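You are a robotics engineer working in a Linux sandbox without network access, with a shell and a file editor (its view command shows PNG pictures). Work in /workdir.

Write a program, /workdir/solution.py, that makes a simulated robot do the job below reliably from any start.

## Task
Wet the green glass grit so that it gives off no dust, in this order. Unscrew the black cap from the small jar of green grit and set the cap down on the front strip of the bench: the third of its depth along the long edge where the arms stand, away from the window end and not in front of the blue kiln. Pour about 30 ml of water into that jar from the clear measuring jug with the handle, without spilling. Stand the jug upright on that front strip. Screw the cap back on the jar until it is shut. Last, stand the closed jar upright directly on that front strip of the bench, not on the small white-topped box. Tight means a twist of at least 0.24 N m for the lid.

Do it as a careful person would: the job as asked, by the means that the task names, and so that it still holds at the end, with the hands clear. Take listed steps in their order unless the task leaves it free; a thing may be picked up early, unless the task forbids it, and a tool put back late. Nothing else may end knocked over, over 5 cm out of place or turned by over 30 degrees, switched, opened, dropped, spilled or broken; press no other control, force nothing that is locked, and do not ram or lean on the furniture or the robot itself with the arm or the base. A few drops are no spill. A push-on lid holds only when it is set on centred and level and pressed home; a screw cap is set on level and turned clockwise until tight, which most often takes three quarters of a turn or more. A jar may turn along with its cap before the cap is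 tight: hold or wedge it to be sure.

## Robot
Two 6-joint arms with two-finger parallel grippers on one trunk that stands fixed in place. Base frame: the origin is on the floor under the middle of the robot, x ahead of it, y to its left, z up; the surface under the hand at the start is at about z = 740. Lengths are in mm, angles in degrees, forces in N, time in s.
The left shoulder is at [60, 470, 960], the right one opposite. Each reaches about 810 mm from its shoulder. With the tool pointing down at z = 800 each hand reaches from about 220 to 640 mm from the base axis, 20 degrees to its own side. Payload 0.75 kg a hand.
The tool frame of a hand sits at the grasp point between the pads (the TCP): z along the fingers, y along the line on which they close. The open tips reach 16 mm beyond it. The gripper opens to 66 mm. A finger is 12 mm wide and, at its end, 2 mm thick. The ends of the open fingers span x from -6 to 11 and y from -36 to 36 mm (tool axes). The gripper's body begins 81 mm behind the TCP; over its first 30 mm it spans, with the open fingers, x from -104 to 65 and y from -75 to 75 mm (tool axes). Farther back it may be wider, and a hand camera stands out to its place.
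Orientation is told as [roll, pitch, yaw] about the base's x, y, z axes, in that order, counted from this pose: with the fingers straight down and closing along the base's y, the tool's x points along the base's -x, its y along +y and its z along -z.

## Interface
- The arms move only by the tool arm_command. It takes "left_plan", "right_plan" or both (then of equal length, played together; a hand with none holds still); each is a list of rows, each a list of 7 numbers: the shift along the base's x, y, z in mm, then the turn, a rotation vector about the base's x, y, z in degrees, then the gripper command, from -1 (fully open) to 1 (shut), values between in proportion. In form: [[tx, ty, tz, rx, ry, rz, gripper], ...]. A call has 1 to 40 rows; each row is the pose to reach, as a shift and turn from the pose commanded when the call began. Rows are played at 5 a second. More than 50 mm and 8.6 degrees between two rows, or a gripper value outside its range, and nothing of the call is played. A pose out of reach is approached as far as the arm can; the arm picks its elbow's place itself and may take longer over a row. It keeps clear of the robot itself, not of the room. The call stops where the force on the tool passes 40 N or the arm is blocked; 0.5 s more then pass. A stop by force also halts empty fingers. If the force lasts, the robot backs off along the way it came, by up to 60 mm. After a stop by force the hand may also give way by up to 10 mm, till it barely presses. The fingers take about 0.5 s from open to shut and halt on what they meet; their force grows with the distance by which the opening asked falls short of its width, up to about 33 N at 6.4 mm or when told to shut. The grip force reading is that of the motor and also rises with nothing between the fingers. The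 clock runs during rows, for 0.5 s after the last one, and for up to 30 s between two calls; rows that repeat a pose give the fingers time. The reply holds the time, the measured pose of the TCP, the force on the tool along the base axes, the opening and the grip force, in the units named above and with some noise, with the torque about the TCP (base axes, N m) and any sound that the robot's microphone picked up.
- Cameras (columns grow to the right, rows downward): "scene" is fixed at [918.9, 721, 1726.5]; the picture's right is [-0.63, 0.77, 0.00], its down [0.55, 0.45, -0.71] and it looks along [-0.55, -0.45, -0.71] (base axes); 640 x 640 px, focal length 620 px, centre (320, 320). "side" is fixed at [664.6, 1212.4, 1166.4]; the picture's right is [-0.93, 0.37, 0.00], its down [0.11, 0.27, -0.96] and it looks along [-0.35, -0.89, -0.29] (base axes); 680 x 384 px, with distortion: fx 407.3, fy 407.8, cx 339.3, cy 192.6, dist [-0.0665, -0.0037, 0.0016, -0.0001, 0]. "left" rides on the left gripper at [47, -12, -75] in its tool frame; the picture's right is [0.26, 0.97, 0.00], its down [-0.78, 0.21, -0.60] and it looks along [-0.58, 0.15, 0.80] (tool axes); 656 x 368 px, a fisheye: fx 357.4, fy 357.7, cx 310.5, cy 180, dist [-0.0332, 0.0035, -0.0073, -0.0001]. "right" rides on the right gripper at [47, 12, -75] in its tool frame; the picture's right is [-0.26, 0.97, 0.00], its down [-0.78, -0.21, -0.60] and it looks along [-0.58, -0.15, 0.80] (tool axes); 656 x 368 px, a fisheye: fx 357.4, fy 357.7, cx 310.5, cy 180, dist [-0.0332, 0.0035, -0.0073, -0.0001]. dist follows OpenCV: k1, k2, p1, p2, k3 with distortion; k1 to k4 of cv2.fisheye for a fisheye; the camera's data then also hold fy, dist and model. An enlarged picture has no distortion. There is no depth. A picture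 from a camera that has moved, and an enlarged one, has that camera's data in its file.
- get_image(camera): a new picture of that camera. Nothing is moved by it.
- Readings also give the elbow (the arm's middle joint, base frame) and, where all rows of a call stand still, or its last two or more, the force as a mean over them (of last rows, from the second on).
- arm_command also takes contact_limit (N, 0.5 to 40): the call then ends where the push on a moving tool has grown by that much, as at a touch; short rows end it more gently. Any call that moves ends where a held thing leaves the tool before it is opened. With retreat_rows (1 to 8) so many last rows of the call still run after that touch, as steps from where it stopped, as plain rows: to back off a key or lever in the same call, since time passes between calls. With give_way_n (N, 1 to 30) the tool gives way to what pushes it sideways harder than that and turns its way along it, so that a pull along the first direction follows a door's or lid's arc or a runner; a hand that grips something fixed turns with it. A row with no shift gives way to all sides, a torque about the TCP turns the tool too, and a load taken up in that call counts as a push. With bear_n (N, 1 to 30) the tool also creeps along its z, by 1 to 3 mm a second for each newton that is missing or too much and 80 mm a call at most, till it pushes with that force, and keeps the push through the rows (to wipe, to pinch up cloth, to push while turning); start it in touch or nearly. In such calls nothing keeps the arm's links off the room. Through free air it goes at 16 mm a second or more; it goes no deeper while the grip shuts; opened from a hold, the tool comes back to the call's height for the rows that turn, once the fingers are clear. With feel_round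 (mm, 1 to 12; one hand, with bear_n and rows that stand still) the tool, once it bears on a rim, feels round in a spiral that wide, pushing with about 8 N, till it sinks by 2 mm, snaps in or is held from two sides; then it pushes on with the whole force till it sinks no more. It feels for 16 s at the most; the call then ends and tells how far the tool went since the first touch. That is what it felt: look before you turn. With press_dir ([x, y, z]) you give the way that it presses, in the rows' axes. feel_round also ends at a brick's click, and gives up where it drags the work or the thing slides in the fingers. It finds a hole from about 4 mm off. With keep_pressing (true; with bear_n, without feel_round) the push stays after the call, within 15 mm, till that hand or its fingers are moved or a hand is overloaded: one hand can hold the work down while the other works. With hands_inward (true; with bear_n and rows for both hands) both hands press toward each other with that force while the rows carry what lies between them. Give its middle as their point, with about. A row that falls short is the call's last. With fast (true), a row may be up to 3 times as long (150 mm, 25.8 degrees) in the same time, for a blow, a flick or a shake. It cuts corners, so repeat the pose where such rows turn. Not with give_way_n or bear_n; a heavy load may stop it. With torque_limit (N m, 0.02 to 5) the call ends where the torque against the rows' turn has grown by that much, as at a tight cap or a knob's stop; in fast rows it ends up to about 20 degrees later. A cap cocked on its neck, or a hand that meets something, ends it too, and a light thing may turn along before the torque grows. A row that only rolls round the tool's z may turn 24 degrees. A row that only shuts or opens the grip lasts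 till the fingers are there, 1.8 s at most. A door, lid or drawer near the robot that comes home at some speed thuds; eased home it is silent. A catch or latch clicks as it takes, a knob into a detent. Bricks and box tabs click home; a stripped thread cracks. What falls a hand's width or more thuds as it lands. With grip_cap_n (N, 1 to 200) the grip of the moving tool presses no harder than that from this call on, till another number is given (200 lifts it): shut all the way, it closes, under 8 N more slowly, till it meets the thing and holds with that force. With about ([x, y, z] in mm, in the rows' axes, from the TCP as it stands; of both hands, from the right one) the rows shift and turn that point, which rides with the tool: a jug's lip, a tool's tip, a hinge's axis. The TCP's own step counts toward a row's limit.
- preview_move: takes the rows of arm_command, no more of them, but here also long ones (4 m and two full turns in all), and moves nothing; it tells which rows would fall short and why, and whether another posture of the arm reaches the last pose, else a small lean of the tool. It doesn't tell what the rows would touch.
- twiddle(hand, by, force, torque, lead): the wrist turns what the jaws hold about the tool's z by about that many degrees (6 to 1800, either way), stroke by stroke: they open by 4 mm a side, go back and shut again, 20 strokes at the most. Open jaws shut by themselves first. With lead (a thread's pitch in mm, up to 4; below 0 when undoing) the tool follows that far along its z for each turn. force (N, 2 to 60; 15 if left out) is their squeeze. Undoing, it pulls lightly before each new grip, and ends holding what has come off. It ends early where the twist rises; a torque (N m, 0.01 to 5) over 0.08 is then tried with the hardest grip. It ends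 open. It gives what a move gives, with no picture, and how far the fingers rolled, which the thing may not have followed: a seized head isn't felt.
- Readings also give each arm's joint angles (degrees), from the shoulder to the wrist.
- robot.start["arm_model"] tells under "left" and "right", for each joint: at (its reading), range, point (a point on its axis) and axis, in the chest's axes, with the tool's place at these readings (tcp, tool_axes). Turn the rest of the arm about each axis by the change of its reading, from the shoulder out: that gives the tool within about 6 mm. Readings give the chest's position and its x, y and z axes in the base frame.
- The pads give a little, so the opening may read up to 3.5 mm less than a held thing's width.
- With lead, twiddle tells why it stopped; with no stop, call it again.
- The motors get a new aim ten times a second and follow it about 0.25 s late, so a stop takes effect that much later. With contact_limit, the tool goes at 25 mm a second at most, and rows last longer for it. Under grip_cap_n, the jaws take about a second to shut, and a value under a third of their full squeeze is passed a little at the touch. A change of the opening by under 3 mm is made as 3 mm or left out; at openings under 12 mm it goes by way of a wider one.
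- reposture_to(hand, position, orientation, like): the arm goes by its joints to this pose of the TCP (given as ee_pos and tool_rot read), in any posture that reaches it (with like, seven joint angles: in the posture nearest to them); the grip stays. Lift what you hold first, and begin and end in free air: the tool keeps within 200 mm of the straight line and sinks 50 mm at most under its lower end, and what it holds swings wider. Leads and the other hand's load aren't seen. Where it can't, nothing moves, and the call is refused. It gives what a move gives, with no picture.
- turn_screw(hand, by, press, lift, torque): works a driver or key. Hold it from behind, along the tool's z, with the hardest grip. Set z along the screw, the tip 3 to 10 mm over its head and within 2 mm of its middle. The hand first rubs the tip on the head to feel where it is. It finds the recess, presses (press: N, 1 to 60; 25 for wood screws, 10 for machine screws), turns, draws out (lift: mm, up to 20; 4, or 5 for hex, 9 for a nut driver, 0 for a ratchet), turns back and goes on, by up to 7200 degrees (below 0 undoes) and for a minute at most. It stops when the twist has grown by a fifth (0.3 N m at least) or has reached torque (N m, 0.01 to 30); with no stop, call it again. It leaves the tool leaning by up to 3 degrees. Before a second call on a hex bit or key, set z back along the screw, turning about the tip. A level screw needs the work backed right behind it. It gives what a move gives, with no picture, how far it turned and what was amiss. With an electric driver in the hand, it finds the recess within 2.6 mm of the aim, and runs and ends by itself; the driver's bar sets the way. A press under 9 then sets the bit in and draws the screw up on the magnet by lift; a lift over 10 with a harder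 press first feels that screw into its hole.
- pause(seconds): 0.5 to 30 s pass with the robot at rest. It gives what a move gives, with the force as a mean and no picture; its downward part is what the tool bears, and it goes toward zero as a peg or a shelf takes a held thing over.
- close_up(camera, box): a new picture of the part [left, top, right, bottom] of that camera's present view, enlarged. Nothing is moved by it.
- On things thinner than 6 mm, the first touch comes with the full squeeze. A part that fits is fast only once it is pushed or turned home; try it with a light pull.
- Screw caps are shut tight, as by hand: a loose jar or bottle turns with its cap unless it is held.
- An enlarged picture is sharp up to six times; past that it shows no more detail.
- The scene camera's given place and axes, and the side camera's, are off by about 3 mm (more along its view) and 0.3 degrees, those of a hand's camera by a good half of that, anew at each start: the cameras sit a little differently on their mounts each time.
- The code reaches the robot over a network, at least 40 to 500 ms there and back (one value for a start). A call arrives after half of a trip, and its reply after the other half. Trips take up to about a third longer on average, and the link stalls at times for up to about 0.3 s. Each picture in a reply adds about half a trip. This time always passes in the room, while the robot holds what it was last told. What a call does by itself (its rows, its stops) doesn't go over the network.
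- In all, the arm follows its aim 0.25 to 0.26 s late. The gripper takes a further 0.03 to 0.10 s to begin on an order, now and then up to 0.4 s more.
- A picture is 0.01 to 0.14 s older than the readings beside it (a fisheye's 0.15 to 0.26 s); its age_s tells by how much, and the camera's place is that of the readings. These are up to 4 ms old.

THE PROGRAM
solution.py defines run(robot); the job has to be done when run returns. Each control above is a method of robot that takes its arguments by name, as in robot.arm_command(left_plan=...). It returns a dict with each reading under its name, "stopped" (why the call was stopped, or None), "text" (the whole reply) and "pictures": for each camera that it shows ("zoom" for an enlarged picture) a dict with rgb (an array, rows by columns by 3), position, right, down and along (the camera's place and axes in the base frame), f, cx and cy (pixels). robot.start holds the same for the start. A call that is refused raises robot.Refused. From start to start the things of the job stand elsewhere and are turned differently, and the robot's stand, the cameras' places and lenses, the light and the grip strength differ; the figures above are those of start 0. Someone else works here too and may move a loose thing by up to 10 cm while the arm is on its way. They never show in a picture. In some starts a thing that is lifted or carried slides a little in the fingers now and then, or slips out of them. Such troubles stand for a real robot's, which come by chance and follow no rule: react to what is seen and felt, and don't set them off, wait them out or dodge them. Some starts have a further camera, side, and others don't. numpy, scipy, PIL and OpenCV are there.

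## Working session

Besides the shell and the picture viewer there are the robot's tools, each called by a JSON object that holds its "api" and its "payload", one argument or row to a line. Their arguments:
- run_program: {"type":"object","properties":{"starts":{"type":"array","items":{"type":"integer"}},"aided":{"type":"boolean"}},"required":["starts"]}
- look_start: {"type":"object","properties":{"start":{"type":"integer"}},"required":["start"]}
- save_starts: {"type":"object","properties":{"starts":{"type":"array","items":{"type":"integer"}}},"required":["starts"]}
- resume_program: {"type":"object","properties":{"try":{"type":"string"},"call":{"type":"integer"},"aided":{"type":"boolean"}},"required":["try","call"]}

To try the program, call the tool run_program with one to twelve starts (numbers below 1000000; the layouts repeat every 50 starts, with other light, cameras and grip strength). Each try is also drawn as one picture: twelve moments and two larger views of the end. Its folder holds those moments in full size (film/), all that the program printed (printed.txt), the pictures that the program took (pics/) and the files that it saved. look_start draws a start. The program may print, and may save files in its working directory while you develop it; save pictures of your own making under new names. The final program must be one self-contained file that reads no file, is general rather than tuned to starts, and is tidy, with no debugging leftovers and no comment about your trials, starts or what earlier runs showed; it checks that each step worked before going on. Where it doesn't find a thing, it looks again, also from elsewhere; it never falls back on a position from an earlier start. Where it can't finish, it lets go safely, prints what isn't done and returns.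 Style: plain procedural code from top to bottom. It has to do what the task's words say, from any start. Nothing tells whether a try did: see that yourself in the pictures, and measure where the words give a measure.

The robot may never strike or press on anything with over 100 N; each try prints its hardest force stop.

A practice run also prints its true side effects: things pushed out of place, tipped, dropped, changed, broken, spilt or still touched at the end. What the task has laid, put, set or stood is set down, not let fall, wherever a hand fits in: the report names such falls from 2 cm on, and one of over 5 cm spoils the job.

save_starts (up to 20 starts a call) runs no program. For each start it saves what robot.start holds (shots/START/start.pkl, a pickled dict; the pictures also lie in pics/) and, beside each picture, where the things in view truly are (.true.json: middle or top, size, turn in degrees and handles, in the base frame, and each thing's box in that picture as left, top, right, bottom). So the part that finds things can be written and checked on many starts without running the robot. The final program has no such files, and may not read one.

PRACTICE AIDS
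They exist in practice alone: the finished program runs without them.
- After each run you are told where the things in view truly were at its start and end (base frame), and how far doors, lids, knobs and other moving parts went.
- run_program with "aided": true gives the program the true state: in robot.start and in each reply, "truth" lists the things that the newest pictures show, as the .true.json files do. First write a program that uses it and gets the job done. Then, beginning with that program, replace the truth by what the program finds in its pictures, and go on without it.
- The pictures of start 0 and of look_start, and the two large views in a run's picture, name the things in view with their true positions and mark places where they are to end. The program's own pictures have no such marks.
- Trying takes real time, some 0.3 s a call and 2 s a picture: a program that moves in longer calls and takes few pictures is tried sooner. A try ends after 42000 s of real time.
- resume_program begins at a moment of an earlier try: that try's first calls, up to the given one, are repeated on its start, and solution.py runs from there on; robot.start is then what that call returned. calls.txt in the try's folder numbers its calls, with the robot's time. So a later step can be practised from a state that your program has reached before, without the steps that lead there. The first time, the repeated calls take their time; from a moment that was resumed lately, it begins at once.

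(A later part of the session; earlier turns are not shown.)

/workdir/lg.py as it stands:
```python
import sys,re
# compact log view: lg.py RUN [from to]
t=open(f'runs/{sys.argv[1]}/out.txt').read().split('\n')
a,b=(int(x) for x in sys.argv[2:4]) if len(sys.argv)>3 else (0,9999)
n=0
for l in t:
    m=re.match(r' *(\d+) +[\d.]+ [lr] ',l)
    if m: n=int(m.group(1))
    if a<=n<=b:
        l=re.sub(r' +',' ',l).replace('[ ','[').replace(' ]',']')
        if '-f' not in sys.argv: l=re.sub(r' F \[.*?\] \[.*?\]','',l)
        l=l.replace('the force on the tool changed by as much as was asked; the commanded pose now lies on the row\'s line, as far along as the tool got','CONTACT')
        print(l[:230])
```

```bash
cd /workdir; python3 lg.py 026_start2 | cut -c1-200 | awk 'NR>55' | head -330
```

```text
 43 65.0 r roll<unscrew [366.9 -157.7 887.1] q [45.3 24.1 90. -1.3 66.4 145.7] o 42.3
 true lid [379, -151, 877, -77, 1]
 44 70.0 r roll<unscrew [364.2 -158.4 888.6] q [45.7 24. 89.8 -1.1 66.3 -26.8] o 42.3
 true jar [376, -153, 843, -91, 1] lid [376, -154, 878, 96, 1]
 45 74.5 r roll<unscrew [366.6 -157. 890.3] q [45.5 23.8 89.8 -1.1 66.7 -159.8] o 42.3
 true jar [380, -151, 843, -90, 0] lid [380, -151, 880, -131, 1]
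 46 76.8 r move<shift [365.3 -158. 902.2] q [45.6 22.9 88.9 -1.1 68.9 -159.9] o 42.3
 true lid [378, -152, 892, -131, 1]
 gap [0.6 -1.9 78.2] guess [-1.4 -0.6 79.7] [367.2 -159.1 808.4] 0.72 0.47
 48 78.8 r move<shift [365.4 -158.5 938.1] q [45.6 20.6 85.2 -1.1 74.7 -160.] o 42.3
 true lid [379, -152, 928, -131, 1]
 49 81.5 r move<park_cap [380.7 -322. 935.] q [25.6 5.2 108. -1.4 66.3 -159.1] o 42.3
 true lid [393, -316, 925, -151, 1]
 50 83.8 r move<set_down [378.8 -322.9 786.7] q [25.5 21.8 118.2 -1.2 39.4 -158.9] o 42.3
 true lid [390, -317, 777, -152, 0]
 51 86.1 r move<set_down [375. -324.9 763.9] q [25.5 25.3 118.3 -1.2 37.2 -159.2] o 42.3
 >> ["stopped in row 8 (right hand): CONTACT"]
 true lid [386, -319, 754, -152, 2]
 52 88.4 r fingers<withdraw [374.9 -325. 763.9] q [25.5 25.3 118.3 -1.2 37.2 -159.2] o 66.1
 true lid [389, -317, 746, -152, 0]
 53 90.7 r move<withdraw [377.3 -324.5 839.2] q [25.5 15.1 115.4 -1.5 50.8 -158.9] o 66.1
 54 92.1 l fingers<withdraw [364.5 -154.9 842.8] q [66. 54. 74.8 29.7 -20.2 153.2] o 66.1
 55 94.5 l move<withdraw [328.3 -106.7 869.5] q [67.7 42.1 94. 25.9 -27.2 158.8] o 66.1
 examine right cap [379. -321.6 739.9] [0.5 1.5 -0.1] 0 0.76
CHECKPOINT open_jar 56 real 138
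 57 97.0 r move<rise [377.7 -322.9 938.4] q [25.6 5.5 106.9 -1.3 68.9 -159.3] o 66.1
 58 98.5 r reposture<watch [433.8 -309.4 987.2] q [13.3 15.5 86.4 21.9 84.5 -105.7] o 66.1
 box [-0.7 -2.5 0.9 -0.5 -0.1 -0.1] [24 15 15 24]
 60 101.1 l move<rise [327. -103.9 998.3] q [67.6 26.5 92.4 51.4 -13.5 130.8] o 66.1
 61 104.0 l reposture<go [313.5 234.9 1053.2] q [40.2 0.5 91.6 -1.7 92.6 -4.3] o 66.1
 examine left jug [404.7 148.5 744.8] [-10.2 4.1 4.8] 66 0.59
 examine right jar [366.1 -156.9 804.6] [-1.1 2.2 -3.7] 0 0.76
 67 107.3 l fingers<gape [313.5 236.3 1053.1] q [40.1 0.4 91.7 -1.8 92.8 -4.5] o 36.0
 68 111.0 l reposture<go [393. 256.2 980.2] q [35.7 0.1 148.7 11.1 -49.5 -8.2] o 36.0
 69 113.5 l move<take_jug [404.8 253.8 834.2] q [34.9 38.7 142.6 8.3 -81. -1.7] o 36.0
 70 114.7 l move<take_jug [407.1 252.7 842.4] q [34.8 37.7 142.5 8.1 -81.3 -1.6] o 36.0
 examine right jug [404.5 144.4 742.8] [-0.2 -4.1 2.8] 66 0.49
 72 117.6 l move<take_jug [445.8 234. 836.6] q [33.2 39.2 133.9 6.3 -73.7 -2.5] o 36.0
 73 119.5 l fingers<grip [446.9 234.9 837.1] q [33.2 39.2 133.8 6.7 -73.7 -2.] o 6.7
 74 121.4 l move<shift [447.6 234.5 862.5] q [33.2 33.5 135.3 6.9 -69.5 -4.] o 6.4
 true jug [423, 170, 834, 65, 4]
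CHECKPOINT jug 74 real 168
 75 123.5 l move<shift [445.1 235.1 990.] q [33.3 5.9 137.1 9.5 -43.6 -9.4] o 6.4
 true jug [420, 172, 961, 65, 4]
 76 127.0 l travel<bring_jug [498.7 -34.4 996.5] q [47.8 35. 85.3 -2.1 -20.4 1.3] o 6.4
 true jug [448, -79, 974, 42, 1]
 77 130.9 l bring_jug<wet_grit [484.5 -51.3 1014.2] q [52.7 35.1 83.6 21.3 -23.1 -68.1] o 6.4
 true jug [467, -66, 938, 43, 49]
CHECKPOINT near 77 real 182
 frame [0.2 -0.9 -0.8] [0.2 -0.8 -0.9] 0.71
 79 132.8 r reposture<watch [438.5 -311.2 858.] q [1.2 40.4 90.9 52.9 88.1 -136.8] o 66.1
 frame [-1.4 -0.6 1.2] [-1.5 -0.4 1.2] 0.61
 jug [1.9 1.7 5.1] [-0.7 -0.5 0.9] 0.34 [0.31, 0.38]
 81 136.8 l move<bring_jug [474.9 -62.8 996.2] q [54.2 37.3 83.2 22.2 -24.8 -75.1] o 6.4
 true jug [463, -71, 917, 41, 55]
 frame [-1. -1.7 1.6] [-1.6 -0.4 1.3] 0.6
 jug [0.1 -1.3 0.5] [-0.5 0.2 0.2] 0.38 [0.38]
CHECKPOINT brought 82 real 195
 84 138.6 l tip<pour [475. -63. 997.8] q [54.3 37.3 83.1 22.1 -25.1 -76.1] o 6.4
 tilt 57.2 56.78 lip [6.2 5.8 82.6] level 4.0 t 138.6
 86 139.7 l tip<pour [472.9 -65. 998.4] q [54.7 37.3 82.9 23.7 -25.1 -79.1] o 6.4
 true jug [463, -70, 918, 41, 58]
 tilt 58.4 58.39 lip [6.4 5.9 79.5] level 4.0 t 139.7
 88 140.8 l tip<pour [471.3 -68.2 1001.3] q [54.8 37.3 82.4 23.1 -24.7 -79.9] o 6.4
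 true jug [463, -72, 920, 40, 59]
 tilt 59.6 59.71 lip [6. 5.4 79.4] level 4.0 t 140.8
 90 141.9 l tip<pour [470.9 -70.9 1003.4] q [54.8 37.3 82. 21.7 -24.2 -80.1] o 6.4
 true jug [464, -73, 922, 40, 60]
 tilt 60.8 61.01 lip [6.4 5.9 78.6] level 4.0 t 141.9
 92 143.0 l tip<pour [470.5 -74.6 1007.1] q [54.8 37.3 81.1 21. -23. -80.9] o 6.4
 true jug [464, -76, 925, 39, 62]
 tilt 62.0 62.17 lip [6.4 5.7 79.8] level 4.0 t 143.0
 94 144.1 l tip<pour [468.8 -77.2 1008.6] q [54.9 37.4 80.8 20.2 -22.4 -81.4] o 6.4
 true jug [464, -77, 926, 37, 63]
 tilt 63.2 63.25 lip [5.2 6.1 78.9] level 4.0 t 144.1
 96 145.4 l tip<pour [467.1 -80.8 1013.3] q [55.1 37.4 80.2 19.4 -22.3 -82.] o 6.4
 true jug [464, -80, 931, 38, 64]
 tilt 64.4 64.4 lip [5.3 4.3 81.2] level 4.0 t 145.4
 98 146.5 l tip<pour [465.7 -82.5 1013.8] q [55.1 37.4 80. 18.5 -22. -82.6] o 6.4
 tilt 65.6 65.79 lip [5.4 5.8 78.8] level 4.0 t 146.5
100 147.6 l tip<pour [465.8 -85. 1016.9] q [55.1 37.4 79.3 18.5 -21. -83.5] o 6.4
 true jug [464, -81, 934, 36, 66]
 tilt 66.8 66.56 lip [6. 5.4 80.4] level 4.0 t 147.6
102 148.7 l tip<pour [463.8 -87.2 1018.6] q [55.3 37.4 79.1 17.9 -21. -84.] o 6.4
 true jug [464, -82, 936, 36, 67]
 tilt 68.0 67.58 lip [5.5 5.1 80.] level 4.0 t 148.7
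104 149.9 l tip<pour [460.9 -91.4 1023.1] q [55.6 37.4 78.5 17.2 -21. -85.4] o 6.4
 true jug [463, -85, 939, 36, 69]
 tilt 69.2 69.54 lip [6.2 4.1 80.8] level 4.0 t 149.9
106 151.0 l tip<pour [459.8 -93.1 1021.3] q [55.5 37.4 78.3 15.8 -19.8 -85.1] o 6.4
 true jug [463, -85, 938, 33, 70]
 tilt 70.4 70.43 lip [4.7 6.6 77.4] level 4.0 t 151.0
108 152.1 l tip<pour [459.8 -95. 1025.8] q [55.5 37.4 77.8 15.1 -19.7 -85.4] o 6.4
 true jug [464, -86, 942, 33, 71]
 tilt 71.6 71.38 lip [6.6 5.9 80.1] level 4.0 t 152.1
110 153.3 l tip<pour [456.3 -99. 1029.5] q [55.9 37.4 77.3 14.9 -19.7 -86.9] o 6.4
 true jug [463, -89, 946, 33, 73]
 tilt 72.8 73.03 lip [6.5 4.4 80.8] level 5.0 t 153.3
112 154.4 l tip<pour [455.4 -100.4 1030.5] q [55.9 37.4 77.1 14.2 -19.3 -86.4] o 6.4
 tilt 73.3 73.1 lip [5.1 4.1 81.7] level 10.4 t 154.4
114 155.8 r pour<wet_grit [436.1 -311.5 855.5] q [1.1 40.8 91.3 53.2 88.2 -136.9] o 66.1
 tilt 73.3 73.11 lip [5.5 3.8 82.1] level 14.4 t 155.8
116 157.2 r pour<wet_grit [436.1 -311.5 855.4] q [1.1 40.8 91.3 53.2 88.2 -136.9] o 66.1
 tilt 73.3 73.1 lip [5.7 3.8 82.5] level 16.4 t 157.2
118 158.6 r pour<wet_grit [436. -311.5 855.3] q [1.1 40.8 91.3 53.2 88.2 -136.9] o 66.1
 true jug [463, -90, 948, 33, 73]
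 tilt 73.3 73.1 lip [5.9 3.8 82.8] level 17.0 t 158.6
120 159.8 l tip<pour [454.9 -101.7 1032.2] q [55.9 37.4 76.9 12.7 -19.2 -85.8] o 6.4
 tilt 73.8 73.81 lip [5.9 4.2 82.2] level 26.2 t 159.8
122 160.9 l tip<pour [462.1 -92.4 1023.9] q [55.4 37.4 78.1 16.1 -19.9 -85.1] o 6.1
 true jug [464, -85, 940, 34, 70]
123 163.0 r pour<wet_grit [436. -311.6 855.2] q [1.1 40.9 91.4 53.2 88.3 -136.9] o 66.1
 tilt 73.8 69.96 lip [6.9 6.1 79.9] level 26.8 t 163.0
CHECKPOINT poured 124 real 499
CHECKPOINT wet_grit 124 real 499
125 167.7 l return_jug<stand_jug [498.4 -42.8 995.8] q [48. 36.3 83.6 -4.2 -20.7 2.4] o 6.4
 true jug [447, -86, 973, 42, 1]
126 171.3 l travel<return_jug [448.1 235.3 970.2] q [33.4 10.8 137.3 9.3 -49.8 -9.3] o 6.1
 true jug [424, 171, 940, 65, 5]
127 173.2 l move<set_down [444.7 237.7 859.7] q [33.3 33.7 136. 7.3 -70. -5.3] o 6.1
 true jug [420, 173, 829, 65, 5]
128 176.6 l move<set_down [450.9 233.3 836.2] q [33.1 40.6 132.6 6.7 -75.4 -1.9] o 6.4
 true jug [424, 167, 813, 64, 0]
129 178.0 l fingers<withdraw [449.9 231.5 836.2] q [33.4 40.6 132.5 6.8 -75.4 -3.] o 36.2
130 180.3 l move<withdraw [392.3 255.9 849.] q [36.2 37. 145.5 9.2 -84.5 -1.8] o 36.5
131 181.8 r reposture<watch [433.1 -308.2 970.7] q [13.3 17.9 86.7 22.9 84.2 -105.3] o 66.1
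132 183.7 l move<rise [388.4 257.8 997.] q [36. -3.1 149.3 11.5 -48.9 -9.9] o 36.5
133 187.3 l reposture<go [300.7 245. 1059.3] q [40.2 -3.2 94.7 -1.6 92.3 -5.1] o 36.5
 examine left jug [405.2 146.7 743.9] [0.4 -1.8 3.9] 63 0.4
 examine left jug [404.8 146.7 744.5] [-0.9 0.1 4.5] 64 0.41
CHECKPOINT stand_jug 139 real 567
140 191.4 l fingers<gape [301.5 245.1 1060.9] q [40.3 -3.1 94.4 -1.9 92.5 -5.] o 66.1
141 194.6 l reposture<go [310.9 -83.8 988.8] q [68.4 23.4 99.9 42.1 -16.6 140.7] o 66.1
 box [-1.2 0.1 -0.5 0. -0.4 0.2] [19 22 24 22]
 examine left jar [367.2 -159.8 805.4] [1.1 -3. -0.6] 0 0.77
144 197.6 l move<hold_jar [325.4 -103.1 856.8] q [67.6 42.7 94.5 26.1 -26.5 158.7] o 66.1
 examine left jar [367.4 -159. 806.8] [0.2 0.8 0.8] 0 0.52
146 199.3 l move<hold_jar [341.9 -124.2 856.9] q [66.6 46.6 87.5 24.1 -25.2 159.4] o 66.1
147 201.6 l move<hold_jar [363.3 -154.2 844.] q [65.9 53.7 75.1 28.3 -20. 154.8] o 66.1
148 203.5 l fingers<grip [363.4 -154.5 844.4] q [65.9 53.7 75.1 28.3 -20. 154.8] o 50.2
149 205.0 r reposture<go [376.3 -323.5 832.7] q [25.9 16.8 114.7 -0.9 50.7 -138.4] o 66.1
150 206.1 r move<take_top [378.5 -321.7 794.2] q [26.1 21.2 117.4 -1. 41.1 -139.1] o 66.1
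 examine right cap [379.8 -324.5 740.8] [0.7 -2.9 0.8] 0 0.69
152 209.2 r move<take_top [378.3 -325. 758.9] q [25.7 26.7 117.7 -1.1 36. -139.6] o 66.1
153 211.1 r fingers<grip [378.9 -324.8 759.] q [25.7 26.7 117.6 -1.1 35.8 -139.6] o 42.6
154 214.0 r move<shift [378.3 -325.1 951.8] q [25.5 4.5 105.7 -0.7 70.5 -140.3] o 42.6
 true lid [390, -317, 939, -151, 1]
CHECKPOINT picked 154 real 612
 cap [1.3 -0.5 17.2] [-3. 1.5 0.] 0.8
157 216.4 r reposture<go [366.6 -164.9 959.5] q [45.1 19.3 83.3 -0.7 78.2 -140.] o 42.6
 true lid [378, -156, 947, -132, 1]
158 218.3 r move<seat_cap [366.5 -159.4 913.5] q [45.7 22.6 87.3 -0.8 70.9 -139.7] o 42.6
 true lid [378, -151, 901, -132, 1]
 gap [-1.7 -2. 87.8] guess [-0.3 1.6 90.5] [367.7 -159. 807.2] 0.69 0.32
160 220.7 r move<seat_cap [368.8 -156.3 903.9] q [45.8 23.3 88.1 -1. 68.5 -139.5] o 42.6
 true lid [381, -148, 891, -132, 0]
 gap [0.9 3. 78.9] guess [0.9 1.3 78.3] [367.6 -159. 807.3] 0.71 0.58
CHECKPOINT over 161 real 630
162 222.3 r centre<seat_cap [366.8 -158.3 902.8] q [45.8 23.3 88.3 -1. 69. -139.3] o 42.6
 true lid [379, -150, 890, -132, 0]
163 223.6 r centre<seat_cap [367.8 -159.3 903.] q [45.6 23.3 88.3 -1. 69. -139.5] o 42.6
164 225.7 r seat_cap<shut_jar [367. -160. 892.3] q [45.6 24.6 88.4 -0.9 68.9 -139.6] o 42.6
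 true lid [378, -152, 879, -131, 1]
 gap [-0.1 -0.4 67.3] guess [-1.4 -1.1 67.3] [365.9 -159. 807.1] 0.68 0.68
166 234.7 r roll<screw_down [364.9 -158.8 889.9] q [45.5 24.8 88.5 -1.1 68.4 29.7] o 42.6
 true jar [374, -154, 843, -91, 1] lid [375, -154, 877, 59, 1]
167 241.0 r roll<screw_down [367.4 -158.1 889.2] q [45.6 24.8 88.6 -1.2 68.4 136.8] o 42.6
 >> ['stopped in row 23 (right hand): the torque grew by the amount asked; the commanded pose is now the measured one']
 true jar [376, -151, 843, -96, 2] lid [376, -150, 877, -48, 2]
168 247.3 r roll<wrench [363.2 -153.9 889.3] q [46.4 24.8 88.6 -1.2 68.4 153.5] o 42.6
 true jar [372, -146, 843, -111, 1] lid [372, -145, 877, -63, 1]
CHECKPOINT stroke 168 real 703
169 248.8 r fingers<screw_down [366.8 -157.7 889.4] q [45.9 24.8 88.6 -1.5 68.4 155.8] o 52.8
170 253.8 r roll<screw_down [366.3 -153.7 896.1] q [45.4 25.5 86.1 0.1 70.3 -11.] o 52.8
 true jar [352, -156, 844, -113, 6] lid [353, -160, 877, -65, 6]
171 258.1 r roll<screw_down [368.9 -160. 891.4] q [46. 25.5 87.1 -2.4 70.2 -138.8] o 52.5
 true jar [371, -144, 847, -128, 64] lid [388, -169, 862, -69, 64]
172 259.9 r fingers<grip [372.5 -165.8 891.5] q [45.6 25.5 87.1 -3.4 70.5 -140.3] o 20.3
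 true jar [375, -139, 844, -127, 60] lid [391, -164, 861, -67, 60]
TROUBLE shut_jar the right hand did not get hold of the jar
173 262.4 r fingers<withdraw [372.7 -165.8 891.5] q [45.6 25.5 87.2 -3.4 70.4 -140.3] o 65.5
 true jar [372, -141, 845, -127, 60] lid [388, -165, 861, -68, 60]
174 264.7 r move<withdraw [368.9 -156.3 956.6] q [46.4 22.9 78.3 -2.3 82.5 -139.6] o 65.5
175 266.2 l fingers<withdraw [362.9 -155.1 842.4] q [65.9 53.9 74.9 28.4 -19.8 155.1] o 66.1
 true jar [382, -161, 832, -148, 90] lid [400, -190, 832, -147, 90]
176 268.5 l move<withdraw [325.9 -107.1 869.2] q [67.7 41.9 94.1 25.4 -26.8 160.] o 66.1
177 270.4 l move<rise [324.3 -104.6 997.3] q [67.6 26.5 92.4 51.2 -12.8 132.] o 66.1
178 271.8 l travel<reposture [312. -88.7 997.4] q [68.4 23.5 98.3 43.7 -16.1 139.6] o 66.1
 box [0.5 -0.8 0.8 0.1 0.1 -0.1] [19 24 24 16]
 examine left jar [361.7 -153.7 803.4] [-4.2 5.3 -3.7] 0 0.21
181 276.1 l reposture<go [262.5 54.8 1062.9] q [62. 24. 56.7 -1.8 104.7 -3.9] o 66.1
 box [-0.6 -0.9 0.1 -0.3 -0. 0.3] [19 24 24 15]
183 279.5 r reposture<go [287. -240.2 1046.4] q [45.3 -2.9 96.2 -1.1 88.4 -0.5] o 65.5
 box [0. -0.9 -0.6 0.2 0.5 0.1] [21 21 22 24]
185 281.1 r reposture<go [272.1 -255.8 1056.3] q [45.3 -7. 98.7 -1.1 89.8 -0.2] o 65.5
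 examine right jar [348. -185.1 810.9] [-17.9 -26.1 3.8] 0 0.24
 examine right jar [533.4 -93.6 809.8] [19.5 7.5 3.8] 0 0.24
 examine right jar [536.7 -89.9 807.3] [1.7 -3.8 1.3] 0 0.22
 examine right jar [320.6 -228. 802.2] [1.7 2.1 -3.8] 0 0.19
 examine right jar [337.8 -220.2 738.9] [3.9 0.9 -1.1] 0 0.17
 examine right jar [491.8 -100.3 736.2] [-1.1 3.8 -3.8] 0 0.19
 examine right jar [385.1 -164.4 743.7] [-14.8 11.7 3.7] 0 0.2
 examine scene jar [420.6 -109.8 809.1] [-3.4 -5.7 3.1] 0 0.21
 examine scene jar [465.5 -42. 808.9] [-0.5 -0.9 2.9] 0 0.16
 examine scene jar [413.9 -116.1 802.5] [20. 11.9 -3.5] 0 0.22
 examine scene jar [353.7 -169.7 736.4] [-7.2 -5.7 -3.6] 0 0.2
 examine scene jar [394.5 -97.3 736.4] [-5.5 -5.3 -3.6] 0 0.16
 examine scene jar [380.7 -45.7 736.3] [-7.2 -4.6 -3.7] 0 0.19
201 291.2 r reposture<go [202.5 -252.1 1059.3] q [56.3 -15. 106.2 -1.1 90. -0.3] o 65.5
 examine right jar [514.9 -91.6 808.5] [-5. -5.5 2.5] 0 0.22
 examine right jar [495.4 -102.3 803.6] [2.5 1.8 -2.4] 0 0.21
 examine right jar [448.8 -332.7 802.2] [3.9 -3.6 -3.8] 0 0.15
 examine right jar [532.9 -88.5 740.1] [10. -5.4 0.1] 0 0.13
 examine right jar [338.8 -220.5 737.9] [1.9 0.5 -2.1] 0 0.13
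 examine right jar [374.7 -170.5 743.8] [-13.2 17.5 3.8] 0 0.21
 examine scene jar [420.3 -110.1 808.8] [-3.6 -6. 2.8] 0 0.22
 examine scene jar [462.3 -45.3 802.4] [-3.7 -4.3 -3.6] 0 0.15
 examine scene jar [518.4 -112. 809.6] [4.5 4.1 3.6] 0 0.18
 examine scene jar [354. -169.5 736.5] [-7. -5.5 -3.5] 0 0.21
 examine scene jar [395. -97.5 736.3] [-4.9 -5.4 -3.7] 0 0.16
 examine scene jar [381. -45. 736.3] [-3.9 -4. -3.7] 0 0.19
216 300.8 r reposture<go [272.8 -325. 1058.5] q [35.1 -15.5 106.7 -1.4 90.1 0.7] o 65.5
 examine right jar [529.3 -108.6 809.6] [15.3 7.5 3.6] 0 0.23
 examine right jar [535.7 -103.1 809.8] [0.8 1. 3.8] 0 0.22
 examine right jar [315.3 -239.3 803.6] [-0.6 2.7 -2.4] 0 0.18
 examine right jar [376.9 -160.6 741.] [4. 9.5 1.] 0 0.21
 examine right jar [374.6 -166.2 736.7] [-7.3 15.9 -3.3] 0 0.21
 examine right jar [491.3 -109.7 736.3] [1.3 3.4 -3.7] 0 0.19
 examine scene jar [418.1 -112. 806.6] [-5.8 -8. 0.6] 0 0.21
 examine scene jar [466. -41.5 809.6] [0.1 -0.4 3.6] 0 0.16
 examine scene jar [515.1 10.7 809.6] [4.2 3.8 3.6] 0 0.14
 examine scene jar [360.4 -163.8 743.7] [-0.5 0.2 3.7] 0 0.2
 examine scene jar [410.5 -93.1 743.7] [10.6 -1.1 3.7] 0 0.16
 examine scene jar [381.5 -45. 736.3] [-3.4 -3.9 -3.7] 0 0.18
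231 310.1 r reposture<go [315.6 -212.5 1059.5] q [45.4 4.1 85.1 -1.4 91.5 0.4] o 65.5
 examine right jar [533.5 -80.5 802.8] [4.6 2.5 -3.2] 0 0.21
 examine right jar [513.5 -326.9 809.7] [-9.4 -0.9 3.7] 0 0.18
 examine right jar [481.8 -299.4 809.] [3.8 8.7 3.] 0 0.15
 examine right jar [526.4 -248.4 743.7] [-2.5 -0.4 3.7] 0 0.1
 examine right jar [374.1 -167.9 738.1] [-19.8 17.2 -1.9] 0 0.22
 examine right jar [374.2 -144.2 736.2] [10.3 4.8 -3.8] 0 0.22
 examine scene jar [419.4 -110.9 807.8] [-4.5 -6.8 1.8] 0 0.21
 examine scene jar [466.4 -41.3 809.6] [0.5 -0.3 3.6] 0 0.16
 examine scene jar [523.8 4.7 804.] [12.9 -2.2 -2.] 0 0.14
 examine scene jar [360.3 -163.9 743.2] [-0.6 0.1 3.2] 0 0.21
 examine scene jar [410.4 -93. 743.7] [10.5 -0.9 3.7] 0 0.16
 examine scene jar [380.1 -45.6 736.3] [-4.9 -4.6 -3.7] 0 0.18
TROUBLE shut_jar the jar is nowhere to be seen
Stopped: the jar is nowhere to be seen. Not done: screwing the cap back on; standing the jar on the front strip.
```

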